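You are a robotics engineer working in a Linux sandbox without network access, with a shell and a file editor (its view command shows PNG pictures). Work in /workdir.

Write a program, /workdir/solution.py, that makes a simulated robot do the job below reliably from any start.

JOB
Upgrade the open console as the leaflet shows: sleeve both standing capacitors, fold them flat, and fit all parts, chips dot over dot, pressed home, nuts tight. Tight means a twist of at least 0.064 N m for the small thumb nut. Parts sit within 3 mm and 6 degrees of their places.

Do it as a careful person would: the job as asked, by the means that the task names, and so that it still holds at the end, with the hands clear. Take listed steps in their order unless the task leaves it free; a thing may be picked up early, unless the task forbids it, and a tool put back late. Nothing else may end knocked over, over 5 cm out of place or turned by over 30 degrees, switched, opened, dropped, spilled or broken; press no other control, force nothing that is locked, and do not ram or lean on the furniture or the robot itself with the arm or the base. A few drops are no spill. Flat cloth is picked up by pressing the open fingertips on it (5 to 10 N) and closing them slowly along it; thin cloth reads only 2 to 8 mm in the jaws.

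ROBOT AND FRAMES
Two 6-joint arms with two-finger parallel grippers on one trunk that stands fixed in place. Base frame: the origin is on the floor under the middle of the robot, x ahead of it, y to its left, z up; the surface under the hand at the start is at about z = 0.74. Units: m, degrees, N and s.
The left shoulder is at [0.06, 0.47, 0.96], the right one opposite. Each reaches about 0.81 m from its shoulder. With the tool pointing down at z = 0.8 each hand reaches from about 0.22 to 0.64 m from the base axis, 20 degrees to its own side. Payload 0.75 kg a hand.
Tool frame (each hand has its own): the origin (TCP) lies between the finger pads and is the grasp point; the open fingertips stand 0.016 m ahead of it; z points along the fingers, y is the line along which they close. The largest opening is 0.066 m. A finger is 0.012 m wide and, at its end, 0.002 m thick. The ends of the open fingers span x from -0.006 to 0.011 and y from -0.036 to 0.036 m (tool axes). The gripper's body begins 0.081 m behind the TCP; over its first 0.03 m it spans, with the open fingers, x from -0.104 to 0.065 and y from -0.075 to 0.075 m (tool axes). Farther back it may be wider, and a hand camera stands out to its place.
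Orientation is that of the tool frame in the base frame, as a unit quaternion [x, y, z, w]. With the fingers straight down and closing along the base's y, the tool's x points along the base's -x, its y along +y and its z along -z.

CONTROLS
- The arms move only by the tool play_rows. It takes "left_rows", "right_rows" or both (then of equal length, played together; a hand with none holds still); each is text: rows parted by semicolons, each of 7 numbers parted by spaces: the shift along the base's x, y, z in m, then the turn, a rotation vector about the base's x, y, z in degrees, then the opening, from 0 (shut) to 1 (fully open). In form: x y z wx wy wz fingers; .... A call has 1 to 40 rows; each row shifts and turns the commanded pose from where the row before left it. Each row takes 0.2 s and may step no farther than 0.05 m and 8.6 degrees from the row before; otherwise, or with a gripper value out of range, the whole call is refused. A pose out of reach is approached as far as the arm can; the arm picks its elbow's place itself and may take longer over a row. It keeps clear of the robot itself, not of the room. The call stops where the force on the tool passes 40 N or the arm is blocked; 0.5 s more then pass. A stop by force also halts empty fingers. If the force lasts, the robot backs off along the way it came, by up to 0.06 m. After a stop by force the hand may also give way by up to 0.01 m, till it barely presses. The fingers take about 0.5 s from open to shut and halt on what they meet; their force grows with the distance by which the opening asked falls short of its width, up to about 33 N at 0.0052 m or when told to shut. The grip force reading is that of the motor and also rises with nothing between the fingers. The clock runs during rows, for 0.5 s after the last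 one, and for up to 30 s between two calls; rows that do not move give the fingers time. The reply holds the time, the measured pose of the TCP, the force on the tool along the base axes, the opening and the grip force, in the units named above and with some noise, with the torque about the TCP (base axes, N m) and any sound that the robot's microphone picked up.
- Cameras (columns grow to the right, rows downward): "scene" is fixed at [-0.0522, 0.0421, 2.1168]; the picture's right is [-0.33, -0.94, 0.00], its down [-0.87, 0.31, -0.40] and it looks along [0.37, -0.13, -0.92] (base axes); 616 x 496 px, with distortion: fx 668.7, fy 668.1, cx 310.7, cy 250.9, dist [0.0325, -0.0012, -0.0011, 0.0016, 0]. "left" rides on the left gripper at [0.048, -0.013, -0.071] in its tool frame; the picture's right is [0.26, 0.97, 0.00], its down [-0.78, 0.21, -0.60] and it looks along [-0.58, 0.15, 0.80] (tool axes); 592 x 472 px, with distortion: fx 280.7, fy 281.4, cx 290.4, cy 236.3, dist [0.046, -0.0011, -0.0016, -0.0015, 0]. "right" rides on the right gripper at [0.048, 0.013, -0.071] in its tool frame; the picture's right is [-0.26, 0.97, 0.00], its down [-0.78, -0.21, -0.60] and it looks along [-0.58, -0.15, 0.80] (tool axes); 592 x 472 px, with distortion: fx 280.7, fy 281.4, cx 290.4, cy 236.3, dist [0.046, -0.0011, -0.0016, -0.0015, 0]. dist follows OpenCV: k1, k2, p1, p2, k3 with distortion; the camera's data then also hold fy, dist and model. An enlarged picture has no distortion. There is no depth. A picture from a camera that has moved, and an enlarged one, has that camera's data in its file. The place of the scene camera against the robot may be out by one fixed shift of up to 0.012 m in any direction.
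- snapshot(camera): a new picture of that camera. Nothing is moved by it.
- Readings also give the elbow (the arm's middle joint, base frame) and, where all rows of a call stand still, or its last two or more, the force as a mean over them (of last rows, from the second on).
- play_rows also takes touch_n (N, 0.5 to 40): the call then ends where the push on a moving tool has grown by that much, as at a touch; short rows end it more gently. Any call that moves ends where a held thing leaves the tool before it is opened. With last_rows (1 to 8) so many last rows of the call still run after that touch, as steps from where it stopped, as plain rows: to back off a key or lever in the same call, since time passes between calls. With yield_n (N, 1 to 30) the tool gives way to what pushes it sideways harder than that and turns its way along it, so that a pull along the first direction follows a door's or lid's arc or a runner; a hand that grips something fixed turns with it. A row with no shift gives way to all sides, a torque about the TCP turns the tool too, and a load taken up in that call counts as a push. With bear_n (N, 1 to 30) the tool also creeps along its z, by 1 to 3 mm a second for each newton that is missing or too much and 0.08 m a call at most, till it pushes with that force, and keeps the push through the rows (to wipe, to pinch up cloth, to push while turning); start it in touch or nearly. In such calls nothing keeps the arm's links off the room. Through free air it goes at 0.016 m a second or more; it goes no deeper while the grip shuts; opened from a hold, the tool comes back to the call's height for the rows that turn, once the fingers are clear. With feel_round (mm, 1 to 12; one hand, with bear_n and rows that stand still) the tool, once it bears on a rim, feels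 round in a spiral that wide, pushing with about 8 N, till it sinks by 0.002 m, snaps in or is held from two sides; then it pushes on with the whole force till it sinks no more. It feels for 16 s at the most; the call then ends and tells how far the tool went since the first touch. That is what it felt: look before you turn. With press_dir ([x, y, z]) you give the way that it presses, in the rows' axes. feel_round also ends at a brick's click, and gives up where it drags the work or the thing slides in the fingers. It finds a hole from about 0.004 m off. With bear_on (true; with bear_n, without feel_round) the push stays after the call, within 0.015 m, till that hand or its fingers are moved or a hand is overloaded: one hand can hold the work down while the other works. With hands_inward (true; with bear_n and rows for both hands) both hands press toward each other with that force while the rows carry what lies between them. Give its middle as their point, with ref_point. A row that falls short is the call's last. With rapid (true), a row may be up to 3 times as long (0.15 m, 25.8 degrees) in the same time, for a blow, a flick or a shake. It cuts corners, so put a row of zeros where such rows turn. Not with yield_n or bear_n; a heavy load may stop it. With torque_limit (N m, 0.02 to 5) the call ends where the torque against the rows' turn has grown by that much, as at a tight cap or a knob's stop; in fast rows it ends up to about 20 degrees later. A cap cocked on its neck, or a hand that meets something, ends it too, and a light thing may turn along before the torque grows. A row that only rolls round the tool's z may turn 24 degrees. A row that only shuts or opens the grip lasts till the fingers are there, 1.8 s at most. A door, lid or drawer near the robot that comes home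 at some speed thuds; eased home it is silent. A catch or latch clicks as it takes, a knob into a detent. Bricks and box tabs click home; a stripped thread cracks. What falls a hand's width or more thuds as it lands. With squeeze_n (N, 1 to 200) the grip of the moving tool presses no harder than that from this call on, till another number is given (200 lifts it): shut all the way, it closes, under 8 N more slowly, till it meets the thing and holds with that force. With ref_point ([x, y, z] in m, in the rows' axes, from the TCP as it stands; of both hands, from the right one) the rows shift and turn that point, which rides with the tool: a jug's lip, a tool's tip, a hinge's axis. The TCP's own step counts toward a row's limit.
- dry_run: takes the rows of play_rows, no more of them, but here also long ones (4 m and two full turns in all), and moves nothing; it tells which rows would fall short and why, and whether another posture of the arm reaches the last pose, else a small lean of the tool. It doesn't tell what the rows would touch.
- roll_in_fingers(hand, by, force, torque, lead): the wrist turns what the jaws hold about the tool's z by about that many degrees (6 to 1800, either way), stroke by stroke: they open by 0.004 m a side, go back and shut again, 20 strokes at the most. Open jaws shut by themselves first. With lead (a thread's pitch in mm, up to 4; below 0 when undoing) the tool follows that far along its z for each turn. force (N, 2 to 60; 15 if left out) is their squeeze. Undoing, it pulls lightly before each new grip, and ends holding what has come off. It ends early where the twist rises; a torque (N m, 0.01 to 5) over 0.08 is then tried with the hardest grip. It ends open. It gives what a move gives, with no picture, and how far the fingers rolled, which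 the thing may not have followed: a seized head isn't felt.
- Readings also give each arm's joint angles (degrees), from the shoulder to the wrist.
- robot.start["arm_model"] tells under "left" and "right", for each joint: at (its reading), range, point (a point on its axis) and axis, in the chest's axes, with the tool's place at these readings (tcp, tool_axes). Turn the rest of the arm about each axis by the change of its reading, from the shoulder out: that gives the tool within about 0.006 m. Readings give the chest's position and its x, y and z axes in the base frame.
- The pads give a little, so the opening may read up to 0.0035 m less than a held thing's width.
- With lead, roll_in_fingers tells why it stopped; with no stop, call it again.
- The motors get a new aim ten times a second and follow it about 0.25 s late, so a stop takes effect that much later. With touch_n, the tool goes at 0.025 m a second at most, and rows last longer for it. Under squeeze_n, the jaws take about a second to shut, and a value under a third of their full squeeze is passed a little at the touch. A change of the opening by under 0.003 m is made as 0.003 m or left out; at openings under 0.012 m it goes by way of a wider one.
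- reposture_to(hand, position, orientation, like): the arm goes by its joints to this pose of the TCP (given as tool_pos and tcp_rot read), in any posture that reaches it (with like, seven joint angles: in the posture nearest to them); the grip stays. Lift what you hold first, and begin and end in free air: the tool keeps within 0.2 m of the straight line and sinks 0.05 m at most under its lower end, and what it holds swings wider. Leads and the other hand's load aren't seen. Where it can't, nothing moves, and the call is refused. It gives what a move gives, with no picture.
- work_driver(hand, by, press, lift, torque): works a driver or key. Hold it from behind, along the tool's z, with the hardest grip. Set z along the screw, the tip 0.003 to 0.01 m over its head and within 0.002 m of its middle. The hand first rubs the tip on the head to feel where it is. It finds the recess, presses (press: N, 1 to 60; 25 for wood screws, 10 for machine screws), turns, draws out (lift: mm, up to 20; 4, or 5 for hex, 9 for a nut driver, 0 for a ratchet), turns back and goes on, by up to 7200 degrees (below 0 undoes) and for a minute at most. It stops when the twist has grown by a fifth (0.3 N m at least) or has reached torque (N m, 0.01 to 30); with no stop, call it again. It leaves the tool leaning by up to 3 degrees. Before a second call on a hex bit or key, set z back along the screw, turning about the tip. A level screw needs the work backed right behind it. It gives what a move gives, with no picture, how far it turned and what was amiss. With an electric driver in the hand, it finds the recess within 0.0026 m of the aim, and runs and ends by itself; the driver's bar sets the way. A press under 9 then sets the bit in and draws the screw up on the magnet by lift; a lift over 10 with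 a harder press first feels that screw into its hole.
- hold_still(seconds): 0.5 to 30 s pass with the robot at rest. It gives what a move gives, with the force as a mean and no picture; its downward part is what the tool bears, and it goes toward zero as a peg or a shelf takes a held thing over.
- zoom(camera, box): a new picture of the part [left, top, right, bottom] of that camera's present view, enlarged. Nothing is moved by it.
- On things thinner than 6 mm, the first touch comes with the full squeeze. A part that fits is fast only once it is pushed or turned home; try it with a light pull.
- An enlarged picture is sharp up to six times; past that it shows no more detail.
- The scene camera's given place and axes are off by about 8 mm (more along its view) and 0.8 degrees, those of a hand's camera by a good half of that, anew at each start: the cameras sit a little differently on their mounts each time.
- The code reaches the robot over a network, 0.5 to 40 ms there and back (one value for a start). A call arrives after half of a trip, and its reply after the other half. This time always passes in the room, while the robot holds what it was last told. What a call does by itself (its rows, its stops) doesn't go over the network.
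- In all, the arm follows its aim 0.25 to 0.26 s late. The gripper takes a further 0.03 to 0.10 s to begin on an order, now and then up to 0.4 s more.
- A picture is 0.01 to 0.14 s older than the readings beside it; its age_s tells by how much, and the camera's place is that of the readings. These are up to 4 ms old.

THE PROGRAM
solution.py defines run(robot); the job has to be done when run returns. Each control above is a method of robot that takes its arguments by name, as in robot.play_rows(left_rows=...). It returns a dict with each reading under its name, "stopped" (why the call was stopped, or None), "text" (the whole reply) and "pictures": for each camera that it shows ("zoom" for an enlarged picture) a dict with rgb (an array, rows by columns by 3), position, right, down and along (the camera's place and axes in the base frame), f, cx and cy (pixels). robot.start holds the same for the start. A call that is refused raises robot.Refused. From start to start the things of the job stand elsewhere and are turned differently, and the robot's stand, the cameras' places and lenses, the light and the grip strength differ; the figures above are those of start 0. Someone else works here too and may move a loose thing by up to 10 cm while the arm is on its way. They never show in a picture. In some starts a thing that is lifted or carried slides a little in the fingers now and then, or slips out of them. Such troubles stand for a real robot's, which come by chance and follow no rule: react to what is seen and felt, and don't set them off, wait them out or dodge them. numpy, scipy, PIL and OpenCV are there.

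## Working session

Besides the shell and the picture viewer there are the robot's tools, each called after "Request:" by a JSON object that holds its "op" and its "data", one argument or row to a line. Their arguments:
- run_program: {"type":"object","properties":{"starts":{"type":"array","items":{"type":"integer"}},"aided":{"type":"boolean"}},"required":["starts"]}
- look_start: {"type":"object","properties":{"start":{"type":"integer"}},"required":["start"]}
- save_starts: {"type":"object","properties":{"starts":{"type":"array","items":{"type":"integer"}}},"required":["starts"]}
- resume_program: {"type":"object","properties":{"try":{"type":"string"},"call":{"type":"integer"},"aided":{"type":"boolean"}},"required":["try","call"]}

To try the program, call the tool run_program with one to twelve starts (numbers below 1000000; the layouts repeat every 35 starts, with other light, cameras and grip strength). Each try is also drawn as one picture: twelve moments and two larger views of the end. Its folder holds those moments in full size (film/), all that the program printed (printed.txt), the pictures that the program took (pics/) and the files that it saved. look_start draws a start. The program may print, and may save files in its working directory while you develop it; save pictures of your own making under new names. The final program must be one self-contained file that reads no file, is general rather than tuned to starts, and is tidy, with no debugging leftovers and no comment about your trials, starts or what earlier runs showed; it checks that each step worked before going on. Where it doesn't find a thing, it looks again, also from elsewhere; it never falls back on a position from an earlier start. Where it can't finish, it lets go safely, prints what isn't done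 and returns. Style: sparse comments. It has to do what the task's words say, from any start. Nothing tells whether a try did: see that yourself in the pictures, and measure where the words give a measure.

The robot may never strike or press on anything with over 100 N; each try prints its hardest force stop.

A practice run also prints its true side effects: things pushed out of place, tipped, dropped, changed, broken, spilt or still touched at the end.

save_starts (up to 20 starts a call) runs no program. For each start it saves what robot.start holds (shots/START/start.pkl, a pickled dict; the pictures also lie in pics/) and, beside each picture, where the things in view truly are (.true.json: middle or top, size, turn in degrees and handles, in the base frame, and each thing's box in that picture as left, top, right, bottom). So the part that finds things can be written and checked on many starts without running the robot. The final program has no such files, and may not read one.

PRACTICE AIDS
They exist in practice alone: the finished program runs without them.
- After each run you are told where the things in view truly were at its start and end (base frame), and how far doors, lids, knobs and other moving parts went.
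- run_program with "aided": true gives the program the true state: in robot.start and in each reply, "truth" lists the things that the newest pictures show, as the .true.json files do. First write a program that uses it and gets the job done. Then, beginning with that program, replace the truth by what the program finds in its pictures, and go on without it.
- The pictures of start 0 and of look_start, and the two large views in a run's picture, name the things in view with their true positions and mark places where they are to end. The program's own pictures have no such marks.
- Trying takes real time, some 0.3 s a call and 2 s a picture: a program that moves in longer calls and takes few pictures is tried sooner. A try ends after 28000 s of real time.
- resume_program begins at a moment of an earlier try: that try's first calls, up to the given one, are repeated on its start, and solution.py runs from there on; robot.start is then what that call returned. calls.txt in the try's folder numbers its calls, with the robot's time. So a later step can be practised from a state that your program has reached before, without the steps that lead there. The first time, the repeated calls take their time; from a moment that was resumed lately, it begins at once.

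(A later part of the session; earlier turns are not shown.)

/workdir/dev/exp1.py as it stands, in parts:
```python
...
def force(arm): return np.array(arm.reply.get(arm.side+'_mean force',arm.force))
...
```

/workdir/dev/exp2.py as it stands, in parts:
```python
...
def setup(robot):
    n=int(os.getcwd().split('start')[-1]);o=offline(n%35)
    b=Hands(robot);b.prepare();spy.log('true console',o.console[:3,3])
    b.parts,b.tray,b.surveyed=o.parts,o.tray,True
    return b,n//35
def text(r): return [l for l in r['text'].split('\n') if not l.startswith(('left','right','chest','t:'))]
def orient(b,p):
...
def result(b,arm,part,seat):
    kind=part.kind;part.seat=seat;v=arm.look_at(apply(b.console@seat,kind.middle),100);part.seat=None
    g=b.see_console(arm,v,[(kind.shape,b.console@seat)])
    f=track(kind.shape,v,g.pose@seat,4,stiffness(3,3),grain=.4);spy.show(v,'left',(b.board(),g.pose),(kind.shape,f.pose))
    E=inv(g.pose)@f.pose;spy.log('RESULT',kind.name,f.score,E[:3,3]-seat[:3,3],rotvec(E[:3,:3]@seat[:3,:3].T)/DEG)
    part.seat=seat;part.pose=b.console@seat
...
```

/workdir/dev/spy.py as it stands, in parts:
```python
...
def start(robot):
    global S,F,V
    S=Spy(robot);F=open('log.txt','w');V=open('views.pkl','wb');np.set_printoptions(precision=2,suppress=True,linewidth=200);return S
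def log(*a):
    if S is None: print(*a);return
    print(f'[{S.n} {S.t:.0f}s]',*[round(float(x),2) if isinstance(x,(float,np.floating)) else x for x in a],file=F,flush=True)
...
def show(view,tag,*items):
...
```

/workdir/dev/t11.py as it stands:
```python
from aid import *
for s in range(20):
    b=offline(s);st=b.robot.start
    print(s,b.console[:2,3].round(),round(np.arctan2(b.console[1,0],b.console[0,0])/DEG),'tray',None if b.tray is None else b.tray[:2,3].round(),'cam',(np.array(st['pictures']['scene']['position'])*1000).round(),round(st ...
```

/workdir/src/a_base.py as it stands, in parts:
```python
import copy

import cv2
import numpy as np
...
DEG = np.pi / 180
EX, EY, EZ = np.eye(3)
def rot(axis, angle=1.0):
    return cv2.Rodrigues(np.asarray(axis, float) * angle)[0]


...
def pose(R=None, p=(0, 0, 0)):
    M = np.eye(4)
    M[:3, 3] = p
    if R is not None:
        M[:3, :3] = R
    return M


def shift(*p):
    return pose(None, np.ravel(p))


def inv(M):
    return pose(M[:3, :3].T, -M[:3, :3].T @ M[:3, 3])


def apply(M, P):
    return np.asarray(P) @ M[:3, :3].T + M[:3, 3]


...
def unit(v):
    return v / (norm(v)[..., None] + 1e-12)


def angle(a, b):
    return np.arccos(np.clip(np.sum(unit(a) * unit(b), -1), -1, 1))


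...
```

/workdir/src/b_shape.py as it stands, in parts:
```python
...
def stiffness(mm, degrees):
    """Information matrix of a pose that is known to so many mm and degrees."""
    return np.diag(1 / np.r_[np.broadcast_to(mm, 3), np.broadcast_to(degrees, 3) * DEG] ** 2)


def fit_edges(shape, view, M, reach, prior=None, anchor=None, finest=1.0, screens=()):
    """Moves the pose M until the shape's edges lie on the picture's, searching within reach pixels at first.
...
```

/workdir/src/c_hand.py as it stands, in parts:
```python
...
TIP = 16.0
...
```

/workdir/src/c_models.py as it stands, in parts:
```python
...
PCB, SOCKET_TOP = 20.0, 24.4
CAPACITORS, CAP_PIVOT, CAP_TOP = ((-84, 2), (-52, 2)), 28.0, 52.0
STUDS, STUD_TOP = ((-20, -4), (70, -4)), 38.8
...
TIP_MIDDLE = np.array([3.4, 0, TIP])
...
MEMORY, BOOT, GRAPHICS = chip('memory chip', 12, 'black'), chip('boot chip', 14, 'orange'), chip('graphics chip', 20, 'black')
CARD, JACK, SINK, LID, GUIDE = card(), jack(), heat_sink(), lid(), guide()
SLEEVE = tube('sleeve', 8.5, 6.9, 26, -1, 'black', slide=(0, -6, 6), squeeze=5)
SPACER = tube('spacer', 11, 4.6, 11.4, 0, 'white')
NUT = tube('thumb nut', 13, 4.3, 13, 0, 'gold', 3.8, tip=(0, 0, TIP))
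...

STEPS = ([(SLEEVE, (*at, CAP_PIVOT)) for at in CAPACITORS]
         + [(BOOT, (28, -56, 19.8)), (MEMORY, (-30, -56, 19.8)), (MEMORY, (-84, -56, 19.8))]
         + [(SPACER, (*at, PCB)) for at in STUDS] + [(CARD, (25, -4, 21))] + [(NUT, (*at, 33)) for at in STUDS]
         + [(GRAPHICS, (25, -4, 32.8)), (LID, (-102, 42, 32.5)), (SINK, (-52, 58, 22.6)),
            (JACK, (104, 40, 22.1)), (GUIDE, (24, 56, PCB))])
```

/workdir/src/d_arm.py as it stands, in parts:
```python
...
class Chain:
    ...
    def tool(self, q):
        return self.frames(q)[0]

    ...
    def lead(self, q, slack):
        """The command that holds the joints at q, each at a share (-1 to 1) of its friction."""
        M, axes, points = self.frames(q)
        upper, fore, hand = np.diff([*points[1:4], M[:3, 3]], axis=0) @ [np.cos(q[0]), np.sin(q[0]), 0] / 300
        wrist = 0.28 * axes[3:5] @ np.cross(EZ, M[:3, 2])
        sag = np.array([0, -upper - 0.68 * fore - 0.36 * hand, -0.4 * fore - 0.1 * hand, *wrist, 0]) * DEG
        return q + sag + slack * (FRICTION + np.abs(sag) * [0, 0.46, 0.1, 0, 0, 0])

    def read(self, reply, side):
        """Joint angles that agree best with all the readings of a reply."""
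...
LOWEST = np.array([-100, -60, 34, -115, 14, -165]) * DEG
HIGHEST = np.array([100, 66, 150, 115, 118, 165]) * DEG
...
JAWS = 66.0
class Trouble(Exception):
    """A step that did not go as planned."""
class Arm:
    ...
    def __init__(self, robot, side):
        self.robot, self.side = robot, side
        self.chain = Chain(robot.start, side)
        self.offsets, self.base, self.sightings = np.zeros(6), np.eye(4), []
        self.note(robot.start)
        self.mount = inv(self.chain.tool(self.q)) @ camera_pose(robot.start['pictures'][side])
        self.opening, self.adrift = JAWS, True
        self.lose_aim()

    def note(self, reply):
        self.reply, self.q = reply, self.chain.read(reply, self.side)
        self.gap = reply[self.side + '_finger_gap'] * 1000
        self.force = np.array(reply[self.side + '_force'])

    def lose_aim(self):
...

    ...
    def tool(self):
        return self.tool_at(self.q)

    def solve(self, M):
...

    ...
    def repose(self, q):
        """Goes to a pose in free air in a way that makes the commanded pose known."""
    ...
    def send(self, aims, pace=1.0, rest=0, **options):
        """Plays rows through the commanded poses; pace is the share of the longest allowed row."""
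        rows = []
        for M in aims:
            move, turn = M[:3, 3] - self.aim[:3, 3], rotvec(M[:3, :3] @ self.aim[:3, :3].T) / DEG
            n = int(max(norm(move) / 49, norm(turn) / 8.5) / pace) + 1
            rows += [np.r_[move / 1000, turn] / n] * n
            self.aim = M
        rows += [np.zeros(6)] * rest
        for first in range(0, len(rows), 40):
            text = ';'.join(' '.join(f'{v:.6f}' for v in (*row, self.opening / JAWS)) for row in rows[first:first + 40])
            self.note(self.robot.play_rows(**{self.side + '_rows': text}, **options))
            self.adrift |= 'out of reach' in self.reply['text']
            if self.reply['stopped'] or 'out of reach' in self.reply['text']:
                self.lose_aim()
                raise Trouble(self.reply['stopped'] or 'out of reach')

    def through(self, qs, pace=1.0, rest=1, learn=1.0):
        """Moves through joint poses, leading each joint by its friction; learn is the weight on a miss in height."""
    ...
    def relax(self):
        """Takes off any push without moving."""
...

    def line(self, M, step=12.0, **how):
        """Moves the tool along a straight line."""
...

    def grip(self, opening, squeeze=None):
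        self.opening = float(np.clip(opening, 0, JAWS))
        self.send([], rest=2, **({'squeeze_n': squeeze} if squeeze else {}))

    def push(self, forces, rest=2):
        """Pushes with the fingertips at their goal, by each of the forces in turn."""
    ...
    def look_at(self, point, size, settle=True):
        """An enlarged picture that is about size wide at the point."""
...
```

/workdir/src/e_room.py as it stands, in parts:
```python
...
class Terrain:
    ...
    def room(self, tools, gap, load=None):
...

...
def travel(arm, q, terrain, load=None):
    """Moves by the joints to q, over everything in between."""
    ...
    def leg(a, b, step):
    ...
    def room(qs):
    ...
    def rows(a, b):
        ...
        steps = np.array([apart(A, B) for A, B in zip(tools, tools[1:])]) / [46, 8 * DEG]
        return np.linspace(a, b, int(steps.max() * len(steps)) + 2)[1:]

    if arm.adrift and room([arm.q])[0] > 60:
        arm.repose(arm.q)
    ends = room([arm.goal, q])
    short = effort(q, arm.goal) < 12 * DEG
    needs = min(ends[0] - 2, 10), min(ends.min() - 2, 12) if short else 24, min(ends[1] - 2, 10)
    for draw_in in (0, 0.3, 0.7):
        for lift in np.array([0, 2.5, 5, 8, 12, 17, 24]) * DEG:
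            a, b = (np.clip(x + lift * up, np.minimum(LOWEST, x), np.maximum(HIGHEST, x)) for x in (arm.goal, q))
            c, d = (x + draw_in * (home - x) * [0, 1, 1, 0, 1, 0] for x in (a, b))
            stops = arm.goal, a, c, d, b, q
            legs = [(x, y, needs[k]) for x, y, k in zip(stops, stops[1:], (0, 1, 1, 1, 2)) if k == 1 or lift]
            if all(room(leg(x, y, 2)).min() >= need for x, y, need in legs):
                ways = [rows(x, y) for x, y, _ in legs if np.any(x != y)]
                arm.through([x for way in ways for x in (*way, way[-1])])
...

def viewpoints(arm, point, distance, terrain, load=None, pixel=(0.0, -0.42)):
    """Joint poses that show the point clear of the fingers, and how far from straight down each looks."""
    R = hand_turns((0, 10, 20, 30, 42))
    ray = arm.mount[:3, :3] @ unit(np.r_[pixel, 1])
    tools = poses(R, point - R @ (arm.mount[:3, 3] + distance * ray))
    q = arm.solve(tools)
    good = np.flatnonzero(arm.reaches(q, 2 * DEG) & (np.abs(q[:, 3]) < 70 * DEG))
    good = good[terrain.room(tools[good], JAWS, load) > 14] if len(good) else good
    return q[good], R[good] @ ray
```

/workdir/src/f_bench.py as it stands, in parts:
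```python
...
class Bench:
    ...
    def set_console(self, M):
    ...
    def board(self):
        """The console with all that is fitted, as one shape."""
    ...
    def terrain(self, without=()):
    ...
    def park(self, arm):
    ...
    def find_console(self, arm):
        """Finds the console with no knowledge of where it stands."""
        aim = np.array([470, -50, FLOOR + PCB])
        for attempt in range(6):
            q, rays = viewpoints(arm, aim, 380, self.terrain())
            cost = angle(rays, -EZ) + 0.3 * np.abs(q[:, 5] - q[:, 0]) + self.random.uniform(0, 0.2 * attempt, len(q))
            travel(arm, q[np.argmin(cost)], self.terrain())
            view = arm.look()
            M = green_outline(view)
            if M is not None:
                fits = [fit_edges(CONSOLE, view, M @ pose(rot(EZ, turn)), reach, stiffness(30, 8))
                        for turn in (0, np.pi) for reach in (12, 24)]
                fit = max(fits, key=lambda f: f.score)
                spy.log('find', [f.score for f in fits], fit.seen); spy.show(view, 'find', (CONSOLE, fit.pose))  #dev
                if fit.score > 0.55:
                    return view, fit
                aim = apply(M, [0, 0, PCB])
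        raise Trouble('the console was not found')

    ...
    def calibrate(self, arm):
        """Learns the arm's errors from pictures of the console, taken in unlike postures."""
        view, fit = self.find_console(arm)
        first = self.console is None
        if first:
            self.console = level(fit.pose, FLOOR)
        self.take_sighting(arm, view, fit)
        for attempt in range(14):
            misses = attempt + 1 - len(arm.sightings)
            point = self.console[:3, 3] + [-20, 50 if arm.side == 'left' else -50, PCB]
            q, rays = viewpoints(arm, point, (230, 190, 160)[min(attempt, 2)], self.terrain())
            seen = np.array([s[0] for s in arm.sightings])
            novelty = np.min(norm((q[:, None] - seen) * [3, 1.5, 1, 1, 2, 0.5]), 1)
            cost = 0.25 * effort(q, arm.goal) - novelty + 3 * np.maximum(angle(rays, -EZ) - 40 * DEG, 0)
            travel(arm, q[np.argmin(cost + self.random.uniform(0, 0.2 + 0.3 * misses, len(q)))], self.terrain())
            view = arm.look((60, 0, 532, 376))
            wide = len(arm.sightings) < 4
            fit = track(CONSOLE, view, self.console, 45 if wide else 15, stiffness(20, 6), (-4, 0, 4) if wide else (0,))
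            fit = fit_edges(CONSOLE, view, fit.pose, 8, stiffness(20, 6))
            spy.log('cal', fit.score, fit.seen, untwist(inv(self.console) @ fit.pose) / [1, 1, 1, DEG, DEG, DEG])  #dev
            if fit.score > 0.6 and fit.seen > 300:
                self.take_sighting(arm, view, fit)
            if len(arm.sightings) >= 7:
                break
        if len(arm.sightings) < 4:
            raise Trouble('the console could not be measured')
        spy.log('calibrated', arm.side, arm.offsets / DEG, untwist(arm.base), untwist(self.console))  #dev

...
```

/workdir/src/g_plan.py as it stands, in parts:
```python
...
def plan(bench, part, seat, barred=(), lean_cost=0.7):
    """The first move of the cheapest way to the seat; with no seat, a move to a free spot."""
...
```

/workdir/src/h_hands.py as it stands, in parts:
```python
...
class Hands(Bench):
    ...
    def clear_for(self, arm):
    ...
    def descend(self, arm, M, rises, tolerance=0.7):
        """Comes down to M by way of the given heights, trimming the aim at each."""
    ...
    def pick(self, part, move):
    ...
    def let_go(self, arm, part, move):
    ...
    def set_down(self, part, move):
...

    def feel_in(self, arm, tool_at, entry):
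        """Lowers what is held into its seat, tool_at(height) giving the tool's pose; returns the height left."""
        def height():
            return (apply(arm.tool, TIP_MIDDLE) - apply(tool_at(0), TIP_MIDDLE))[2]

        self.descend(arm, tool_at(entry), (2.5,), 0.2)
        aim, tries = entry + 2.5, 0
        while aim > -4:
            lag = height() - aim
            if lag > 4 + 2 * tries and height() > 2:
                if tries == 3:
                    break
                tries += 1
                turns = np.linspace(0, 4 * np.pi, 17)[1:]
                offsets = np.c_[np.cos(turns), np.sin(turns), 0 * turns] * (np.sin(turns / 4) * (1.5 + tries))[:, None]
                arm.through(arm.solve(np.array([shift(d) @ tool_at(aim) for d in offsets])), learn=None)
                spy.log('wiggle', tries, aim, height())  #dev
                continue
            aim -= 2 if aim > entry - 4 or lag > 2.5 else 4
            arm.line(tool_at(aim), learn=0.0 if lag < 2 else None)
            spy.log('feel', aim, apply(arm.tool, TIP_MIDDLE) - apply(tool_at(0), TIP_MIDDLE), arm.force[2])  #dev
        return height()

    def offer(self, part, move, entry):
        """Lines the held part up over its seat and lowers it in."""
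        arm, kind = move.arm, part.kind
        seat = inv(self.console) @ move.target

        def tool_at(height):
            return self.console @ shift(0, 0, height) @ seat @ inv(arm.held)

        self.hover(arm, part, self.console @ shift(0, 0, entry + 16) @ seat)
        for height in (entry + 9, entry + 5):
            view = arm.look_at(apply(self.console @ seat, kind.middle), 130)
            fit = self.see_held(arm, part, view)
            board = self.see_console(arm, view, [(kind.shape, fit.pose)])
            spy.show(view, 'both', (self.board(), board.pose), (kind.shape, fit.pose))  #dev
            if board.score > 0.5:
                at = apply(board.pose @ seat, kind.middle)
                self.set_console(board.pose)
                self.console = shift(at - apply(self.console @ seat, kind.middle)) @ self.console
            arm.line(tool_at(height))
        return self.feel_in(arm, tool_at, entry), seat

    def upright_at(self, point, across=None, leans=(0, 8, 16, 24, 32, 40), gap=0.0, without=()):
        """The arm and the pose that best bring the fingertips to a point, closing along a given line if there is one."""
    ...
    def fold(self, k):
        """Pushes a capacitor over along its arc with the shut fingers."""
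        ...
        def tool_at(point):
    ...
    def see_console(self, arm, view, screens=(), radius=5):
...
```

```bash
cd /workdir; cat src/b_shape.py; ls runs/007_start5/pics | head -80 | tr '\n' ' '
```

```text
from a_base import *


# ---------------------------------------------------------------- shapes and pictures

class Piece:
    """A box or a cylinder; with no thickness along its axis, a marking on a face.

    tone is +1 where it is brighter than what lies round it, -1 where darker and 0 where either.
    """

    def __init__(self, lo, hi, tone=0, paint=None, axis=2, round_=False, facing=1, weight=1.0, corner=0.0):
        self.lo, self.hi = np.array(lo, float), np.array(hi, float)
        self.tone, self.paint, self.axis, self.round = tone, paint, axis, round_
        self.facing, self.weight, self.corner = facing, weight, corner
        self.flat = self.hi[axis] - self.lo[axis] < 1e-6


def box(x, y, z, *args, **kw):
    spans = [s if np.ndim(s) else (-s / 2, s / 2) for s in (x, y, z)]
    return Piece([s[0] for s in spans], [s[1] for s in spans], *args, **kw)


def span(middle, size):
    return middle - size / 2, middle + size / 2


def rod(a, b, diameter, ends, *args, axis=2, **kw):
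    spans = [span(a, diameter), span(b, diameter)]
    spans.insert(axis, ends if np.ndim(ends) else (ends, ends))
    return box(*spans, *args, axis=axis, round_=True, **kw)


class Shape:
    """Points along the edges of a set of pieces, and which of them an eye sees."""

    def __init__(self, pieces, step=1.5):
        self.pieces, self.step = pieces, step
        rows = []
        for k, p in enumerate(pieces):
            if p.weight:
                rows += [np.r_[row, k] for row in (self._rims(p) if p.round else self._borders(p))]
        rows = np.array(rows)
        self.point, self.along, self.face_a, self.face_b = (rows[:, i:i + 3] for i in (0, 3, 6, 9))
        self.owner = rows[:, 12].astype(int)
        self.tone = np.array([p.tone for p in pieces])
        self.weight = np.array([p.weight for p in pieces])
        self.flat = np.array([p.flat for p in pieces])
        self.size = np.array([np.sort(p.hi - p.lo)[1] for p in pieces])
        self.solids = [p for p in pieces if not p.flat]
        self.lo = np.min([p.lo for p in pieces], 0)
        self.hi = np.max([p.hi for p in pieces], 0)

    def _borders(self, p):
        E = np.eye(3)
        for i in range(3):
            j, k = (i + 1) % 3, (i + 2) % 3
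            if j == p.axis:
                j, k = k, j
            margin = p.corner if i != p.axis else 0
            length = p.hi[i] - p.lo[i] - 2 * margin
            if length < 0.5:
                continue
            n = int(np.clip(length / self.step, 1, 40))
            for sj in (-1, 1):
                for sk in ((p.facing,) if p.flat else (-1, 1)):
                    at = (p.lo + p.hi) / 2 + (sj * E[j] + sk * E[k]) * (p.hi - p.lo) / 2
                    if i == p.axis:
                        at -= (sj * E[j] + sk * E[k]) * p.corner * 0.2
                    for s in (np.arange(n) + 0.5) / n - 0.5:
                        yield np.r_[at + s * length * E[i], E[i], sk * E[k], sj * E[j]]

    def _rims(self, p):
        E = np.eye(3)
        i, j, k = p.axis, (p.axis + 1) % 3, (p.axis + 2) % 3
        radius = (p.hi[j] - p.lo[j]) / 2
        n = 4 * int(np.clip(np.ceil(1.6 * radius / self.step), 1, 10))
        for si in ((p.facing,) if p.flat else (-1, 1)):
            for a in (np.arange(n) + 0.5) * 2 * np.pi / n:
                out = np.cos(a) * E[j] + np.sin(a) * E[k]
                at = (p.lo + p.hi) / 2 + si * E[i] * (p.hi - p.lo) / 2 + radius * out
                yield np.r_[at, np.cross(E[i], out), si * E[i], out]

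    def hides(self, eye, points, margin=0.0):
        """Which of the points lie behind a solid piece, seen from the eye."""
        hidden = np.zeros(len(points), bool)
        ray = eye - points
        ray[np.abs(ray) < 1e-6] = 1e-6
        start = 0.25 / norm(ray)
        for p in self.solids:
            grow = margin - 0.04
            a, b = (p.lo - grow - points) / ray, (p.hi + grow - points) / ray
            near, far = np.minimum(a, b), np.maximum(a, b)
            enter = np.maximum(np.maximum(near[:, 0], near[:, 1]), np.maximum(near[:, 2], start))
            leave = np.minimum(np.minimum(far[:, 0], far[:, 1]), np.minimum(far[:, 2], 1))
            hit = enter < leave
            if p.round and hit.any():
                across = [i for i in range(3) if i != p.axis]
                o, d = (points[hit] - (p.lo + p.hi) / 2)[:, across], ray[hit][:, across]
                t = np.clip(-np.sum(o * d, 1) / np.sum(d * d, 1), enter[hit], leave[hit])
                hit[hit] = norm(o + t[:, None] * d) < (p.hi - p.lo)[across[0]] / 2 + grow
            hidden |= hit
        return hidden

    def edges(self, eye, keep=None):
        """Seen edge points: place, direction, way out of the piece, tone, weight, size and piece."""
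        ray = unit(eye - self.point)
        a, b = np.sum(ray * self.face_a, 1), np.sum(ray * self.face_b, 1)
        flat = self.flat[self.owner]
        seen = np.where(flat, a > 0.2, np.maximum(a, b) > 0.02)
        crease = ~flat & (np.minimum(a, b) > 0.02)
        out = np.where((flat | (a > b))[:, None], self.face_b, self.face_a)
        parts = [(self.point[seen], self.along[seen], out[seen], crease[seen], self.owner[seen])]
        for k, p in enumerate(self.pieces):
            if p.round and not p.flat and p.weight:
                axis, middle = np.eye(3)[p.axis], (p.lo + p.hi) / 2
                length, radius = (p.hi - p.lo) @ axis, (p.hi - p.lo)[p.axis - 1] / 2
                to_eye = (eye - middle) * (1 - axis)
                c = radius / (norm(to_eye) + 1e-9)
                if c < 0.9:
                    n = max(1, int(length / self.step))
                    run = ((np.arange(n) + 0.5) / n - 0.5)[:, None] * length * axis + middle
                    for side in (-1, 1):
                        o = c * unit(to_eye) + side * np.sqrt(1 - c * c) * np.cross(axis, unit(to_eye))
                        parts.append((run + radius * o, np.tile(axis, (n, 1)), np.tile(o, (n, 1)),
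                                      np.zeros(n, bool), np.full(n, k)))
        P, along, out, crease, owner = (np.concatenate(c) for c in zip(*parts))
        use = np.arange(len(P)) if keep is None else np.flatnonzero(keep(P))
        use = use[~self.hides(eye, P[use])]
        crease, owner = crease[use], owner[use]
        return (P[use], along[use], out[use], np.where(crease, 0, self.tone[owner]),
                self.weight[owner] * np.where(crease, 0.35, 1), self.size[owner], owner)


class View:
    """A picture without distortion, with the camera's pose and a mask of what is in the way."""

    def __init__(self, picture, camera):
        self.rgb = np.asarray(picture['rgb'])
        self.f, self.middle = picture['f'], np.array([picture['cx'], picture['cy']])
        self.camera = camera
        self.blocked = np.zeros(self.rgb.shape[:2], np.uint8)
        self._soft = {}

    def soft(self, sigma):
        sigma = 2 ** (round(2 * np.log2(max(sigma, 0.7))) / 2)
        if sigma not in self._soft:
            self._soft[sigma] = cv2.GaussianBlur(self.rgb.astype(np.float32), (0, 0), sigma)
        return self._soft[sigma]

    def pixel(self, c):
        return c[..., :2] / np.maximum(c[..., 2:], 1.0) * self.f + self.middle

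    def project(self, P):
        return self.pixel(apply(inv(self.camera), P))

    def rays(self, u):
        flat = (np.asarray(u, float) - self.middle) / self.f
        return np.concatenate([flat, np.ones_like(flat[..., :1])], -1) @ self.camera[:3, :3].T

    def on_level(self, u, z):
        d, eye = self.rays(u), self.camera[:3, 3]
        return eye + d * (z - eye[2]) / np.minimum(d[..., 2:], -0.05)

    def free(self, u, border=3):
        h, w = self.blocked.shape
        x, y = u[..., 0], u[..., 1]
        inside = (x > border) & (x < w - 1 - border) & (y > border) & (y < h - 1 - border)
        return inside & (self.blocked[np.clip(y, 0, h - 1).astype(int), np.clip(x, 0, w - 1).astype(int)] == 0)


def sample(image, u):
    u = u.astype(np.float32)
    return cv2.remap(image, u[..., 0], u[..., 1], cv2.INTER_LINEAR, borderMode=cv2.BORDER_REPLICATE)


def project_edges(view, local, P, along, out):
    """Pixels of edge points and their outward normals in the picture; local is the shape's pose in the camera."""
    c = apply(local, P)
    u = view.pixel(c)
    t = unit(view.pixel(c + 0.1 * along @ local[:3, :3].T) - u)
    n = np.c_[t[:, 1], -t[:, 0]]
    n *= np.where(np.sum((view.pixel(c + 0.1 * out @ local[:3, :3].T) - u) * n, 1) < 0, -1, 1)[:, None]
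    return c, u, n


def find_steps(view, u, n, tone, stride, reach=6):
    """Offsets along n, in pixels, and strengths of the three clearest steps in colour near each point."""
    d = np.arange(-reach - 2, reach + 3) * stride
    line = u[:, None] + d[None, :, None] * n[:, None]
    aside = 1.3 * stride * np.c_[n[:, 1], -n[:, 0]][:, None]
    image = view.soft(0.7 * stride)
    v = (sample(image, line) + sample(image, line + aside) + sample(image, line - aside)) / 3
    g = v[:, :-2] - v[:, 2:]
    size = np.sqrt(np.mean(g * g, 2))
    mean = (v[:, :-2] + v[:, 2:]) / 2
    contrast = np.sqrt(np.mean((g / (0.7 * mean + 0.3 * mean.mean(2, keepdims=True) + 14)) ** 2, 2))[:, 1:-1]
    contrast *= np.where(g[:, 1:-1].sum(2) * tone[:, None] < 0, 0.2, 1)
    a, b, c = size[:, :-2], size[:, 1:-1], size[:, 2:]
    strength = np.where((b >= a) & (b > c), contrast ** 2 / (contrast ** 2 + 0.09 ** 2), 0)
    offset = d[2:-2] + stride * 0.5 * (a - c) / np.minimum(a - 2 * b + c, -1e-6)
    rank = np.argsort(-strength * (1 + contrast), 1)[:, :3]
    return np.take_along_axis(offset, rank, 1), np.take_along_axis(strength, rank, 1)


class Fit:
    def __init__(self, M, score=0.0, seen=0.0, info=None):
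        self.pose, self.score, self.seen = M, score, seen
        self.info = np.zeros((6, 6)) if info is None else info


def stiffness(mm, degrees):
    """Information matrix of a pose that is known to so many mm and degrees."""
    return np.diag(1 / np.r_[np.broadcast_to(mm, 3), np.broadcast_to(degrees, 3) * DEG] ** 2)


def fit_edges(shape, view, M, reach, prior=None, anchor=None, finest=1.0, screens=()):
    """Moves the pose M until the shape's edges lie on the picture's, searching within reach pixels at first.

    prior (in the shape's axes) holds the pose near anchor. screens are (shape, pose) that may hide it.
    """
    anchor = M if anchor is None else anchor
    prior = stiffness(30, 30) if prior is None else prior
    to_camera = inv(view.camera)
    strides = [max(reach / 6, finest)]
    while strides[-1] > finest:
        strides.append(max(strides[-1] / 1.8, finest))
    result = Fit(M)
    for stride in [strides[0]] + strides + [finest]:
        local = to_camera @ M
        P, along, out, tone, weight, size, owner = shape.edges(
            inv(local)[:3, 3], lambda P: view.free(view.pixel(apply(local, P))))
        c, u, n = project_edges(view, local, P, along, out)
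        use = size * view.f / c[:, 2] > (2.5 * stride if stride > finest else 1.0)
        for other, place in screens:
            use &= ~other.hides(apply(inv(place), view.camera[:3, 3]), apply(inv(place) @ M, P), 0.5)
        if use.sum() < 8:
            return Fit(M)
        P, tone, weight, c, u, n, owner = (v[use] for v in (P, tone, weight, c, u, n, owner))
        offset, strength = find_steps(view, u, n, tone, stride)
        pull = np.c_[n, -np.sum(n * c[:, :2], 1) / c[:, 2]] * view.f / c[:, 2:] @ local[:3, :3]
        J = np.c_[pull, np.cross(P, pull)]
        off_anchor, x = untwist(inv(anchor) @ M), np.zeros(6)
        for sigma in np.array([3.5, 2.5, 1.7, 1.2, 0.9]) * stride:
            w = strength * np.exp(-0.5 * ((offset - (J @ x)[:, None]) / sigma) ** 2)
            total = w.sum(1) + 1e-9
            trust = weight * total / (total + 0.15) / (3 * stride) ** 2
            info = J.T * trust @ J
            x = np.linalg.solve(info + prior, J.T @ (trust * np.sum(w * offset, 1) / total) - prior @ off_anchor)
        M = M @ twist(x)
        support = np.max(strength * np.exp(-0.5 * ((offset - (J @ x)[:, None]) / (1.2 * stride)) ** 2), 1)
        result = Fit(M, weight @ support / weight.sum(), weight.sum(), info)
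        result.points = P, u, n, support, weight, owner, np.sum(w * offset, 1) / total, trust, J  #dev
    return result


class Matcher:
    """Slides outlines over a coarse map of a picture's steps in colour."""

    WAYS = 16

    def __init__(self, view, stride):
        self.view, self.stride = view, max(stride, 1.0)
        h, w = view.blocked.shape
        grid = np.stack(np.meshgrid(np.arange(w / self.stride), np.arange(h / self.stride)), -1) * self.stride
        image = sample(view.soft(0.6 * self.stride), grid)
        mean = cv2.blur(image, (3, 3))
        scale = 0.7 * mean + 0.3 * mean.mean(2, keepdims=True) + 14
        gx, gy = (cv2.Sobel(image, cv2.CV_32F, *d, ksize=3, scale=0.25) / scale for d in ((1, 0), (0, 1)))
        xx, xy, yy = np.mean(gx * gx, 2), np.mean(gx * gy, 2), np.mean(gy * gy, 2)
        free = view.free(grid)
        maps = np.zeros((3, self.WAYS) + free.shape, np.float32)
        for k in range(self.WAYS):
            c, s = np.cos(2 * np.pi * k / self.WAYS), np.sin(2 * np.pi * k / self.WAYS)
            square = c * c * xx + 2 * c * s * xy + s * s * yy
            step = square / (square + 0.1 ** 2) * (square / (xx + yy + 1e-9)) ** 2
            falls = (c * gx + s * gy).sum(2) < 0
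            for tone, fits in enumerate((~falls, True, falls)):
                maps[tone, k] = np.where(free, step * np.where(fits, 1, 0.2), 0.25)
        self.pad = 60
        self.maps = np.pad(maps, ((0, 0), (0, 0), (self.pad,) * 2, (self.pad,) * 2), constant_values=0.2)

    def way(self, n):
        return np.round(np.arctan2(n[..., 1], n[..., 0]) / (2 * np.pi) * self.WAYS).astype(int) % self.WAYS

    def support(self, u, n, tone):
        at = np.clip(np.round(u / self.stride).astype(int) + self.pad, 0, np.array(self.maps.shape[:1:-1]) - 1)
        return self.maps[tone + 1, self.way(n), at[..., 1], at[..., 0]]

    def match(self, shape, M, radius, level=True):
        """The best place for the shape within radius of M, and its score; level keeps its height."""
        view = self.view
        local = inv(view.camera) @ M
        P, along, out, tone, weight, size, _ = shape.edges(inv(local)[:3, 3])
        c, u, n = project_edges(view, local, P, along, out)
        middle = apply(M, (shape.lo + shape.hi) / 2)
        depth = max(apply(inv(view.camera), middle)[2], 10)
        use = size * view.f / depth > 1.5 * self.stride
        r = int(np.clip(radius * view.f / depth / self.stride, 1, self.pad // 2 - 1))
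        if use.sum() < 6:
            return 0.0, M
        h, w = self.maps.shape[2:]
        at = np.clip(np.round(u[use] / self.stride).astype(int) + self.pad, r, [w - 1 - r, h - 1 - r])
        first = (((tone[use] + 1) * self.WAYS + self.way(n[use])) * h + at[:, 1]) * w + at[:, 0]
        dy, dx = np.mgrid[-r:r + 1, -r:r + 1].reshape(2, -1)
        score = weight[use] @ self.maps.ravel()[first[:, None] + dy * w + dx] / weight[use].sum()
        k = np.argmax(score * (1 - 0.1 * (dx * dx + dy * dy) / r ** 2))
        u = view.project(middle) + self.stride * np.array([dx[k], dy[k]])
        there = view.on_level(u, middle[2]) if level else view.camera[:3, 3] + depth * view.rays(u)
        return score[k], shift(there - middle) @ M


def track(shape, view, M, radius, prior, turns=(0,), screens=(), level=True, grain=0.8):
    """Finds a shape that lies within radius of M, turned about the vertical by about one of the given angles."""
    middle = apply(M, (shape.lo + shape.hi) / 2)
    matcher = Matcher(view, max(grain, radius / 25) * view.f / max(apply(inv(view.camera), middle)[2], 50))
    found = [matcher.match(shape, shift(middle) @ pose(rot(EZ, t * DEG)) @ shift(-middle) @ M, radius, level) for t in turns]
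    return fit_edges(shape, view, max(found, key=lambda f: f[0])[1], 2.5 * matcher.stride, prior, screens=screens)
000_left.json 000_left.png 000_right.json 000_right.png 000_scene.json 000_scene.png 006_zoom.json 006_zoom.png 009_zoom.json 009_zoom.png 012_zoom.json 012_zoom.png 016_zoom.json 016_zoom.png 020_zoom.json 020_zoom.png 024_zoom.json 024_zoom.png 029_zoom.json 029_zoom.png 034_zoom.json 034_zoom.png 038_zoom.json 038_zoom.png 044_zoom.json 044_zoom.png 050_zoom.json 050_zoom.png 056_zoom.json 056_zoom.png 060_zoom.json 060_zoom.png 063_zoom.json 063_zoom.png 067_zoom.json 067_zoom.png 070_zoom.json 070_zoom.png 074_zoom.json 074_zoom.png 078_zoom.json 078_zoom.png 082_zoom.json 082_zoom.png 086_zoom.json 086_zoom.png 090_zoom.json 090_zoom.png 094_zoom.json 094_zoom.png 098_zoom.json 098_zoom.png 101_zoom.json 101_zoom.png 105_zoom.json 105_zoom.png 108_zoom.json 108_zoom.png 112_zoom.json 112_zoom.png 115_zoom.json 115_zoom.png 119_zoom.json 119_zoom.png 122_zoom.json 122_zoom.png 126_zoom.json 126_zoom.png 129_zoom.json 129_zoom.png 133_zoom.json 133_zoom.png 136_zoom.json 136_zoom.png 140_zoom.json 140_zoom.png 143_zoom.json 143_zoom.png 147_zoom.json 147_zoom.png 
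```

```bash
cd /workdir; python3 - <<'E'
import re
def sub(f,a,b):
    s=open(f).read(); assert s.count(a)==1,(f,a,s.count(a)); open(f,'w').write(s.replace(a,b))
s=open('src/e_room.py').read()
i=s.index("    for draw_in in (0, 0.3, 0.7):"); j=s.index("def viewpoints")
s=s[:i]+'''    best = np.inf, None
    for draw_in, lift in itertools.product((0, 0.3, 0.7), np.array([0, 2.5, 5, 8, 12, 17, 24]) * DEG):
        a, b = (np.clip(x + lift * up, np.minimum(LOWEST, x), np.maximum(HIGHEST, x)) for x in (arm.goal, q))
        c, d = (x + draw_in * (home - x) * [0, 1, 1, 0, 1, 0] for x in (a, b))
        stops = arm.goal, a, c, d, b, q
        legs = [(x, y, needs[k]) for x, y, k in zip(stops, stops[1:], (0, 1, 1, 1, 2)) if np.any(x != y)]
        lack = sum(np.clip(need - room(leg(x, y, 2)), 0, 40).sum() for x, y, need in legs)
        if lack < best[0]:
            best = lack, legs
        if lack == 0:
            break
    spy.log('tight travel', best[0], ends) if best[0] else None  #dev
    if best[0] > 400:
        raise Trouble('no free way for the arm')
    ways = [rows(x, y) for x, y, _ in best[1]]
    arm.through([x for way in ways for x in (*way, way[-1])] or [q])


'''+s[j:]
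open('src/e_room.py','w').write(s)
sub('src/a_base.py','import copy\n','import copy\nimport itertools\n')
sub('src/f_bench.py','if fit.score > 0.55:','if fit.score > 0.45:')
sub('src/f_bench.py','fit.score > 0.6 and fit.seen > 300','fit.score > 0.47 and fit.seen > 300')
sub('src/d_arm.py',"(*row, self.opening / JAWS))","(*row, min(self.opening / JAWS, 1)))")
sub('src/d_arm.py',"""        self.force = np.array(reply[self.side + '_force'])
""","""        self.force, self.torque = np.array(reply[self.side + '_force']), np.array(reply[self.side + '_ft_torque'])
        self.heard += re.findall(r'^heard: (.*)', reply['text'], re.M)
""")
sub('src/d_arm.py',"self.offsets, self.base, self.sightings = np.zeros(6), np.eye(4), []","self.offsets, self.base, self.sightings, self.heard = np.zeros(6), np.eye(4), [], []")
sub('src/a_base.py','import itertools\n','import itertools\nimport re\n')
sub('src/d_arm.py',"    def grip(self, opening","""    def roll(self, to, pace=2.7, rest=1, **options):
        \"\"\"Turns the hand about its own axis, and no other joint.\"\"\"
        turn = to - self.goal[5]
        n = int(abs(turn) / (8.5 * pace * DEG)) + 1
        aims = [self.aim @ pose(rot(EZ, turn * (k + 1) / n)) for k in range(n)]
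        self.goal = np.r_[self.goal[:5], to]
        self.send(aims, pace + 0.01, rest, **options)

    def grip(self, opening""")
s=open('src/c_models.py').read()
s=s[:s.index("STEPS = ")]+'''STEPS = ([(SLEEVE, (*at, CAP_PIVOT)) for at in CAPACITORS]
         + [(BOOT, (28, -56, 21)), (MEMORY, (-30, -56, 21)), (MEMORY, (-84, -56, 21))]
         + [(SPACER, (*at, 20.6)) for at in STUDS] + [(CARD, (25, -4, 21.3))] + [(NUT, (*at, 33.3)) for at in STUDS]
         + [(GRAPHICS, (25, -4, 34.3)), (LID, (-102, 42, 33.5)), (SINK, (-52, 58, 22.6)),
            (JACK, (104, 40, 20.9)), (GUIDE, (24, 56, PCB))])
'''
open('src/c_models.py','w').write(s)
s=open('src/h_hands.py').read()
i=s.index("    def feel_in"); j=s.index("    def offer")
s=s[:i]+'''    def feel_in(self, arm, tool_at, entry, rest):
        """Lowers what is held from its entry to its rest, tool_at(height) giving the tool's pose; returns the height."""
        def height():
            return (apply(arm.tool, TIP_MIDDLE) - apply(tool_at(0), TIP_MIDDLE))[2]

        self.descend(arm, tool_at(entry), (2.5,), 0.2)
        aim, tries = entry + 2.5, 0
        while aim > rest - 3:
            lag = height() - aim
            if lag > 3.5 + 1.5 * tries and height() > rest + 1.2:
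                if tries == 3:
                    break
                tries += 1
                turns = np.linspace(0, 4 * np.pi, 17)[1:]
                offsets = np.c_[np.cos(turns), np.sin(turns), 0 * turns] * (np.sin(turns / 4) * (1 + tries))[:, None]
                arm.through(arm.solve(np.array([shift(d) @ tool_at(aim) for d in offsets])), learn=None)
                spy.log('wiggle', tries, aim, height())  #dev
                continue
            aim = max(aim - (2 if aim > entry - 4 or lag > 2.5 else 4), rest - 3)
            arm.line(tool_at(aim), learn=0.0 if lag < 2 and aim > rest else None)
            spy.log('feel', aim, apply(arm.tool, TIP_MIDDLE) - apply(tool_at(0), TIP_MIDDLE), arm.force[2])  #dev
        return height()

'''+s[j:]
s=s.replace("def offer(self, part, move, entry):","def offer(self, part, move, entry, rest):").replace("self.feel_in(arm, tool_at, entry), seat","self.feel_in(arm, tool_at, entry, rest), seat")
open('src/h_hands.py','w').write(s)
E
cat > dev/exp3.py <<'E'
from exp2 import *
import exp2
ENTRY={SLEEVE:(32,0),BOOT:(4,1),MEMORY:(4,1),GRAPHICS:(4,1),SPACER:(19,0),CARD:(9,1),NUT:(6,4),LID:(9,1),SINK:(17,0),JACK:(7,1),GUIDE:(15,0)}
def top_press(b,part,seat,mode):
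    kind=part.kind;top=kind.outer[:,2].max();P=apply(b.console@seat,[0,0,top])
    across=b.console[:3,:3]@(unit(np.array([1,1,0.])) if kind is GUIDE else EX)
    arm,M=b.upright_at(P+EZ,across,without=[part]);b.clear_for(arm)
    gap={GUIDE:25}.get(kind,0);R=M[:3,:3]
    tip=TIP_MIDDLE+[np.clip(-R[2,0]/.06,-1,1)*4.5,0,0]
    at=lambda h:pose(R,apply(b.console@seat,[0,0,top+h])-R@tip)
    arm.opening=30;travel(arm,arm.solve(at(22)),b.terrain());v=arm.look_at(P,120)
    g=b.see_console(arm,v,[(kind.shape,part.pose)])
    if g.score>.5: b.set_console(g.pose)
    arm.grip(gap,200);b.descend(arm,at(0),(8,4),1);arm.line(at(-2.5),learn=None)
    z0=lambda:apply(inv(b.console@seat)@arm.tool,tip)-[0,0,top]
    spy.log('touch',arm.side,'lean',angle(R[:,2],-EZ)/DEG,z0(),arm.force,arm.q/DEG);arm.relax();arm.heard=[]
    try:
        if mode==0:
            for F in (16,24,30,35,39,44):
                arm.push([[0,0,-F]],rest=3);spy.log('press',F,z0(),arm.force,arm.heard)
                if arm.heard: break
        else:
            for F in (12,20,25,30):
                arm.send([],rest=12,bear_n=F,press_dir=[0,0,-1]);spy.log('press bear',F,z0(),arm.force,text(arm.reply))
                if arm.heard: break
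            arm.lose_aim();arm.adrift=True
    except Trouble as t: spy.log('stop',t,z0(),text(arm.reply))
    if not arm.adrift: arm.relax()
    arm.line(at(22),learn=None);arm.grip(45)
    if arm.adrift: arm.repose(arm.solve(at(70)));arm.line(at(22))
    return arm
def screw(b,arm,part,seat,var):
    z0=lambda: apply(inv(b.console@seat)@arm.tool,[0,0,TIP])
    tz=lambda: round(float(arm.torque@arm.tool[:3,2]),3)
    def see(tag):
        v=arm.look_at(apply(b.console@seat,NUT.middle),90);g=b.see_console(arm,v,[(NUT.shape,b.console@seat)])
        fs=[fit_edges(NUT.shape,v,g.pose@shift(0,0,h)@seat,6,stiffness((.2,.2,1.5),1)) for h in(0,2,4)];f=max(fs,key=lambda f:f.score)
        spy.log('nut',f.score,(inv(g.pose@seat)@f.pose)[:3,3]);spy.show(v,tag,(b.board(),g.pose),(NUT.shape,f.pose))
        return g
    arm.relax();arm.push([[0,0,-5]]);spy.log('bear',z0(),arm.q/DEG,tz())
    for k in range(11):
        try:
            if var==0:
                a0=arm.goal[5]
                for a in np.linspace(a0,150*DEG,int((150*DEG-a0)/(110*DEG))+2)[1:]:
                    arm.roll(a,rest=3);spy.log('turn',k,a/DEG,z0(),'tz',tz(),'e5',(arm.goal-arm.q)[5]/DEG,arm.gap,text(arm.reply))
            else:
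                arm.roll(150*DEG,pace=1.5,rest=0,torque_limit=.09);spy.log('turn',k,z0(),'tz',tz(),'e5',(arm.goal-arm.q)[5]/DEG,arm.gap,text(arm.reply))
        except Trouble as t:
            spy.log('stop',t,arm.q[5]/DEG,tz(),z0(),text(arm.reply))
            arm.opening=22;arm.send([arm.chain.tool(arm.chain.lead(arm.goal,0))],rest=3)
        R=arm.tool_at(arm.goal)[:3,:3]
        arm.relax();arm.grip(22);at=lambda R:pose(R,apply(b.console@seat,[0,0,6.5])-R@[0,0,TIP])
        arm.line(at(R));arm.roll(-150*DEG);spy.log('back',z0(),'tz',tz())
        if k%2==0 or k>6:
            g=see('open')
            if g.score>.5: b.set_console(g.pose)
        arm.line(at(arm.tool_at(arm.goal)[:3,:3]))
        arm.grip(0,15);arm.send([],rest=2);spy.log('shut',z0(),arm.gap,tz())
        if arm.gap<8: break
def fit_part(b,part,at,e,n):
    kind=part.kind
    if kind is SLEEVE: orient(b,part)
    for _ in range(5):
        m=plan(b,part,b.console@shift(at),lean_cost=2 if kind is NUT else .7)
        b.pick(part,m)
        if m.final: break
        b.set_down(part,m)
    arm=m.arm;arm.heard=[]
    left,seat=b.offer(part,m,*ENTRY[kind]);spy.log('left',kind.name,left)
    z0=lambda: apply(inv(b.console)@arm.tool@arm.held,kind.middle)-apply(seat,kind.middle)
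    if kind is NUT: screw(b,arm,part,seat,e==6)
    if kind in (CARD,LID,JACK):
        arm.grip(0,200);arm.relax()
        for F in (8,14,20,26):
            if not arm.heard: arm.push([[0,0,-F]],rest=3);spy.log('press',F,z0(),arm.force,arm.heard)
    b.let_go(arm,part,m)
    if kind is SLEEVE: arm.line(shift(0,0,8)@arm.tool)
    result(b,arm,part,seat)
    if kind in (BOOT,MEMORY,GRAPHICS,SINK,GUIDE):
        arm=top_press(b,part,seat,n%2);result(b,arm,part,seat)
def run(robot):
    robot=spy.start(robot)
    try:
        b,e=setup(robot)
        for n,i in enumerate({2:(2,3,4),3:(5,6,7,8),6:(5,6,7,8),4:(0,1),5:(12,14,2,3)}[e]):
            k,at=STEPS[i]
            P=sorted([p for p in b.parts if p.kind is k and p.seat is None and (p.t['tilt'] in(0,180) or k is SLEEVE)],key=lambda p:p.t['tilt'])
            try:
                if P: fit_part(b,P[0],at,e,n+(e==5))
            except Trouble as t:
                spy.log('TROUBLE',t)
                for a in b.arms: a.grip(min(a.gap+10,66))
        if e==4:
            for k in(0,1):
                arm=b.fold(k);arm.grip(50);spy.show(arm.look_at(apply(b.console,[*CAPACITORS[k],30]),110),'folded')
        for a in b.arms: b.park(a)
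    except Exception: spy.log(traceback.format_exc())
E
cat solution.py; sed -i 's/exp2/exp3/' solution.py; python3 dev/t11.py | cut -c1-200; python3 -c "import sys;sys.path[:0]=['dev','src'];import exp3"
```

```text
import sys; sys.path[:0]=['/workdir/dev','/workdir/src']
from exp2 import run
0 [434. -70.] 89 tray [455. -50.] cam [ -52.   42. 2117.] 669 15 [('boot', 14)]
1 [475. -50.] -90 tray [455. -50.] cam [  50.  788. 1805.] 669 15 [('memory', 90), ('boot', 180), ('upgrade', 12)]
2 [525. -50.] -90 tray [505. -50.] cam [ 415.  733. 1413.] 502 15 []
3 [ 525. -100.] -90 tray [ 505. -100.] cam [ 252.  385. 1646.] 511 15 [('memory', 180)]
4 [472. -70.] 95 tray [ 455. -100.] cam [ 102.  836. 1710.] 669 14 [('memory', 180), ('boot', 180), ('graphics', 16)]
5 [475. -50.] -90 tray [455. -50.] cam [ 175.  225. 1821.] 482 15 [('memory', 180), ('boot', 90), ('jack', 39)]
6 [ 475. -100.] -90 tray [ 455. -100.] cam [ -48.  556. 1820.] 669 15 [('boot', 4), ('graphics', 180)]
7 [475. -50.] -90 tray [455. -50.] cam [  99.  707. 1113.] 658 15 [('memory', 180), ('boot', 90), ('jack', 90)]
8 [425. -50.] -90 tray [405. -50.] cam [   8.  -16. 1740.] 515 15 [('jack', 39)]
9 [475. -50.] -90 tray [455. -50.] cam [-138.  979. 2077.] 669 15 [('memory', 22), ('jack', 90)]
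10 [525. -50.] -90 tray [505. -50.] cam [ 204. -596. 1575.] 555 15 [('graphics', 18), ('jack', 2)]
11 [475. -50.] -90 tray [455. -50.] cam [-122. -210. 2085.] 669 15 [('memory', 17), ('boot', 180), ('jack', 10)]
12 [475. -50.] -90 tray [455. -50.] cam [ -38. -387. 1625.] 574 15 [('memory', 23), ('boot', 180), ('graphics', 28), ('jack', 2)]
13 [475. -50.] -90 tray [455. -50.] cam [ 176. -602. 1676.] 471 14 [('graphics', 3)]
14 [525. -50.] -90 tray [505. -50.] cam [-376.  847. 2093.] 669 15 []
15 [475. -50.] -90 tray [455. -50.] cam [  47.  -77. 2154.] 669 14 [('memory', 23), ('memory', 180), ('boot', 180), ('upgrade', 3), ('jack', 90)]
16 [432. -30.] -88 tray [469. -64.] cam [ 174.  709. 1206.] 584 15 [('memory', 24), ('boot', 11), ('upgrade', 9)]
17 [475. -50.] -90 tray [455. -50.] cam [ 104. -530. 1646.] 527 13 [('memory', 23), ('jack', 39)]
18 [472. -22.] 95 tray [455. -50.] cam [ 201.  -42. 1778.] 490 15 [('memory', 23), ('boot', 8), ('upgrade', 10)]
19 [475. -50.] -90 tray [455. -50.] cam [-124. 1019. 1350.] 669 14 [('memory', 17), ('memory', 20), ('boot', 17), ('upgrade', 12)]
```

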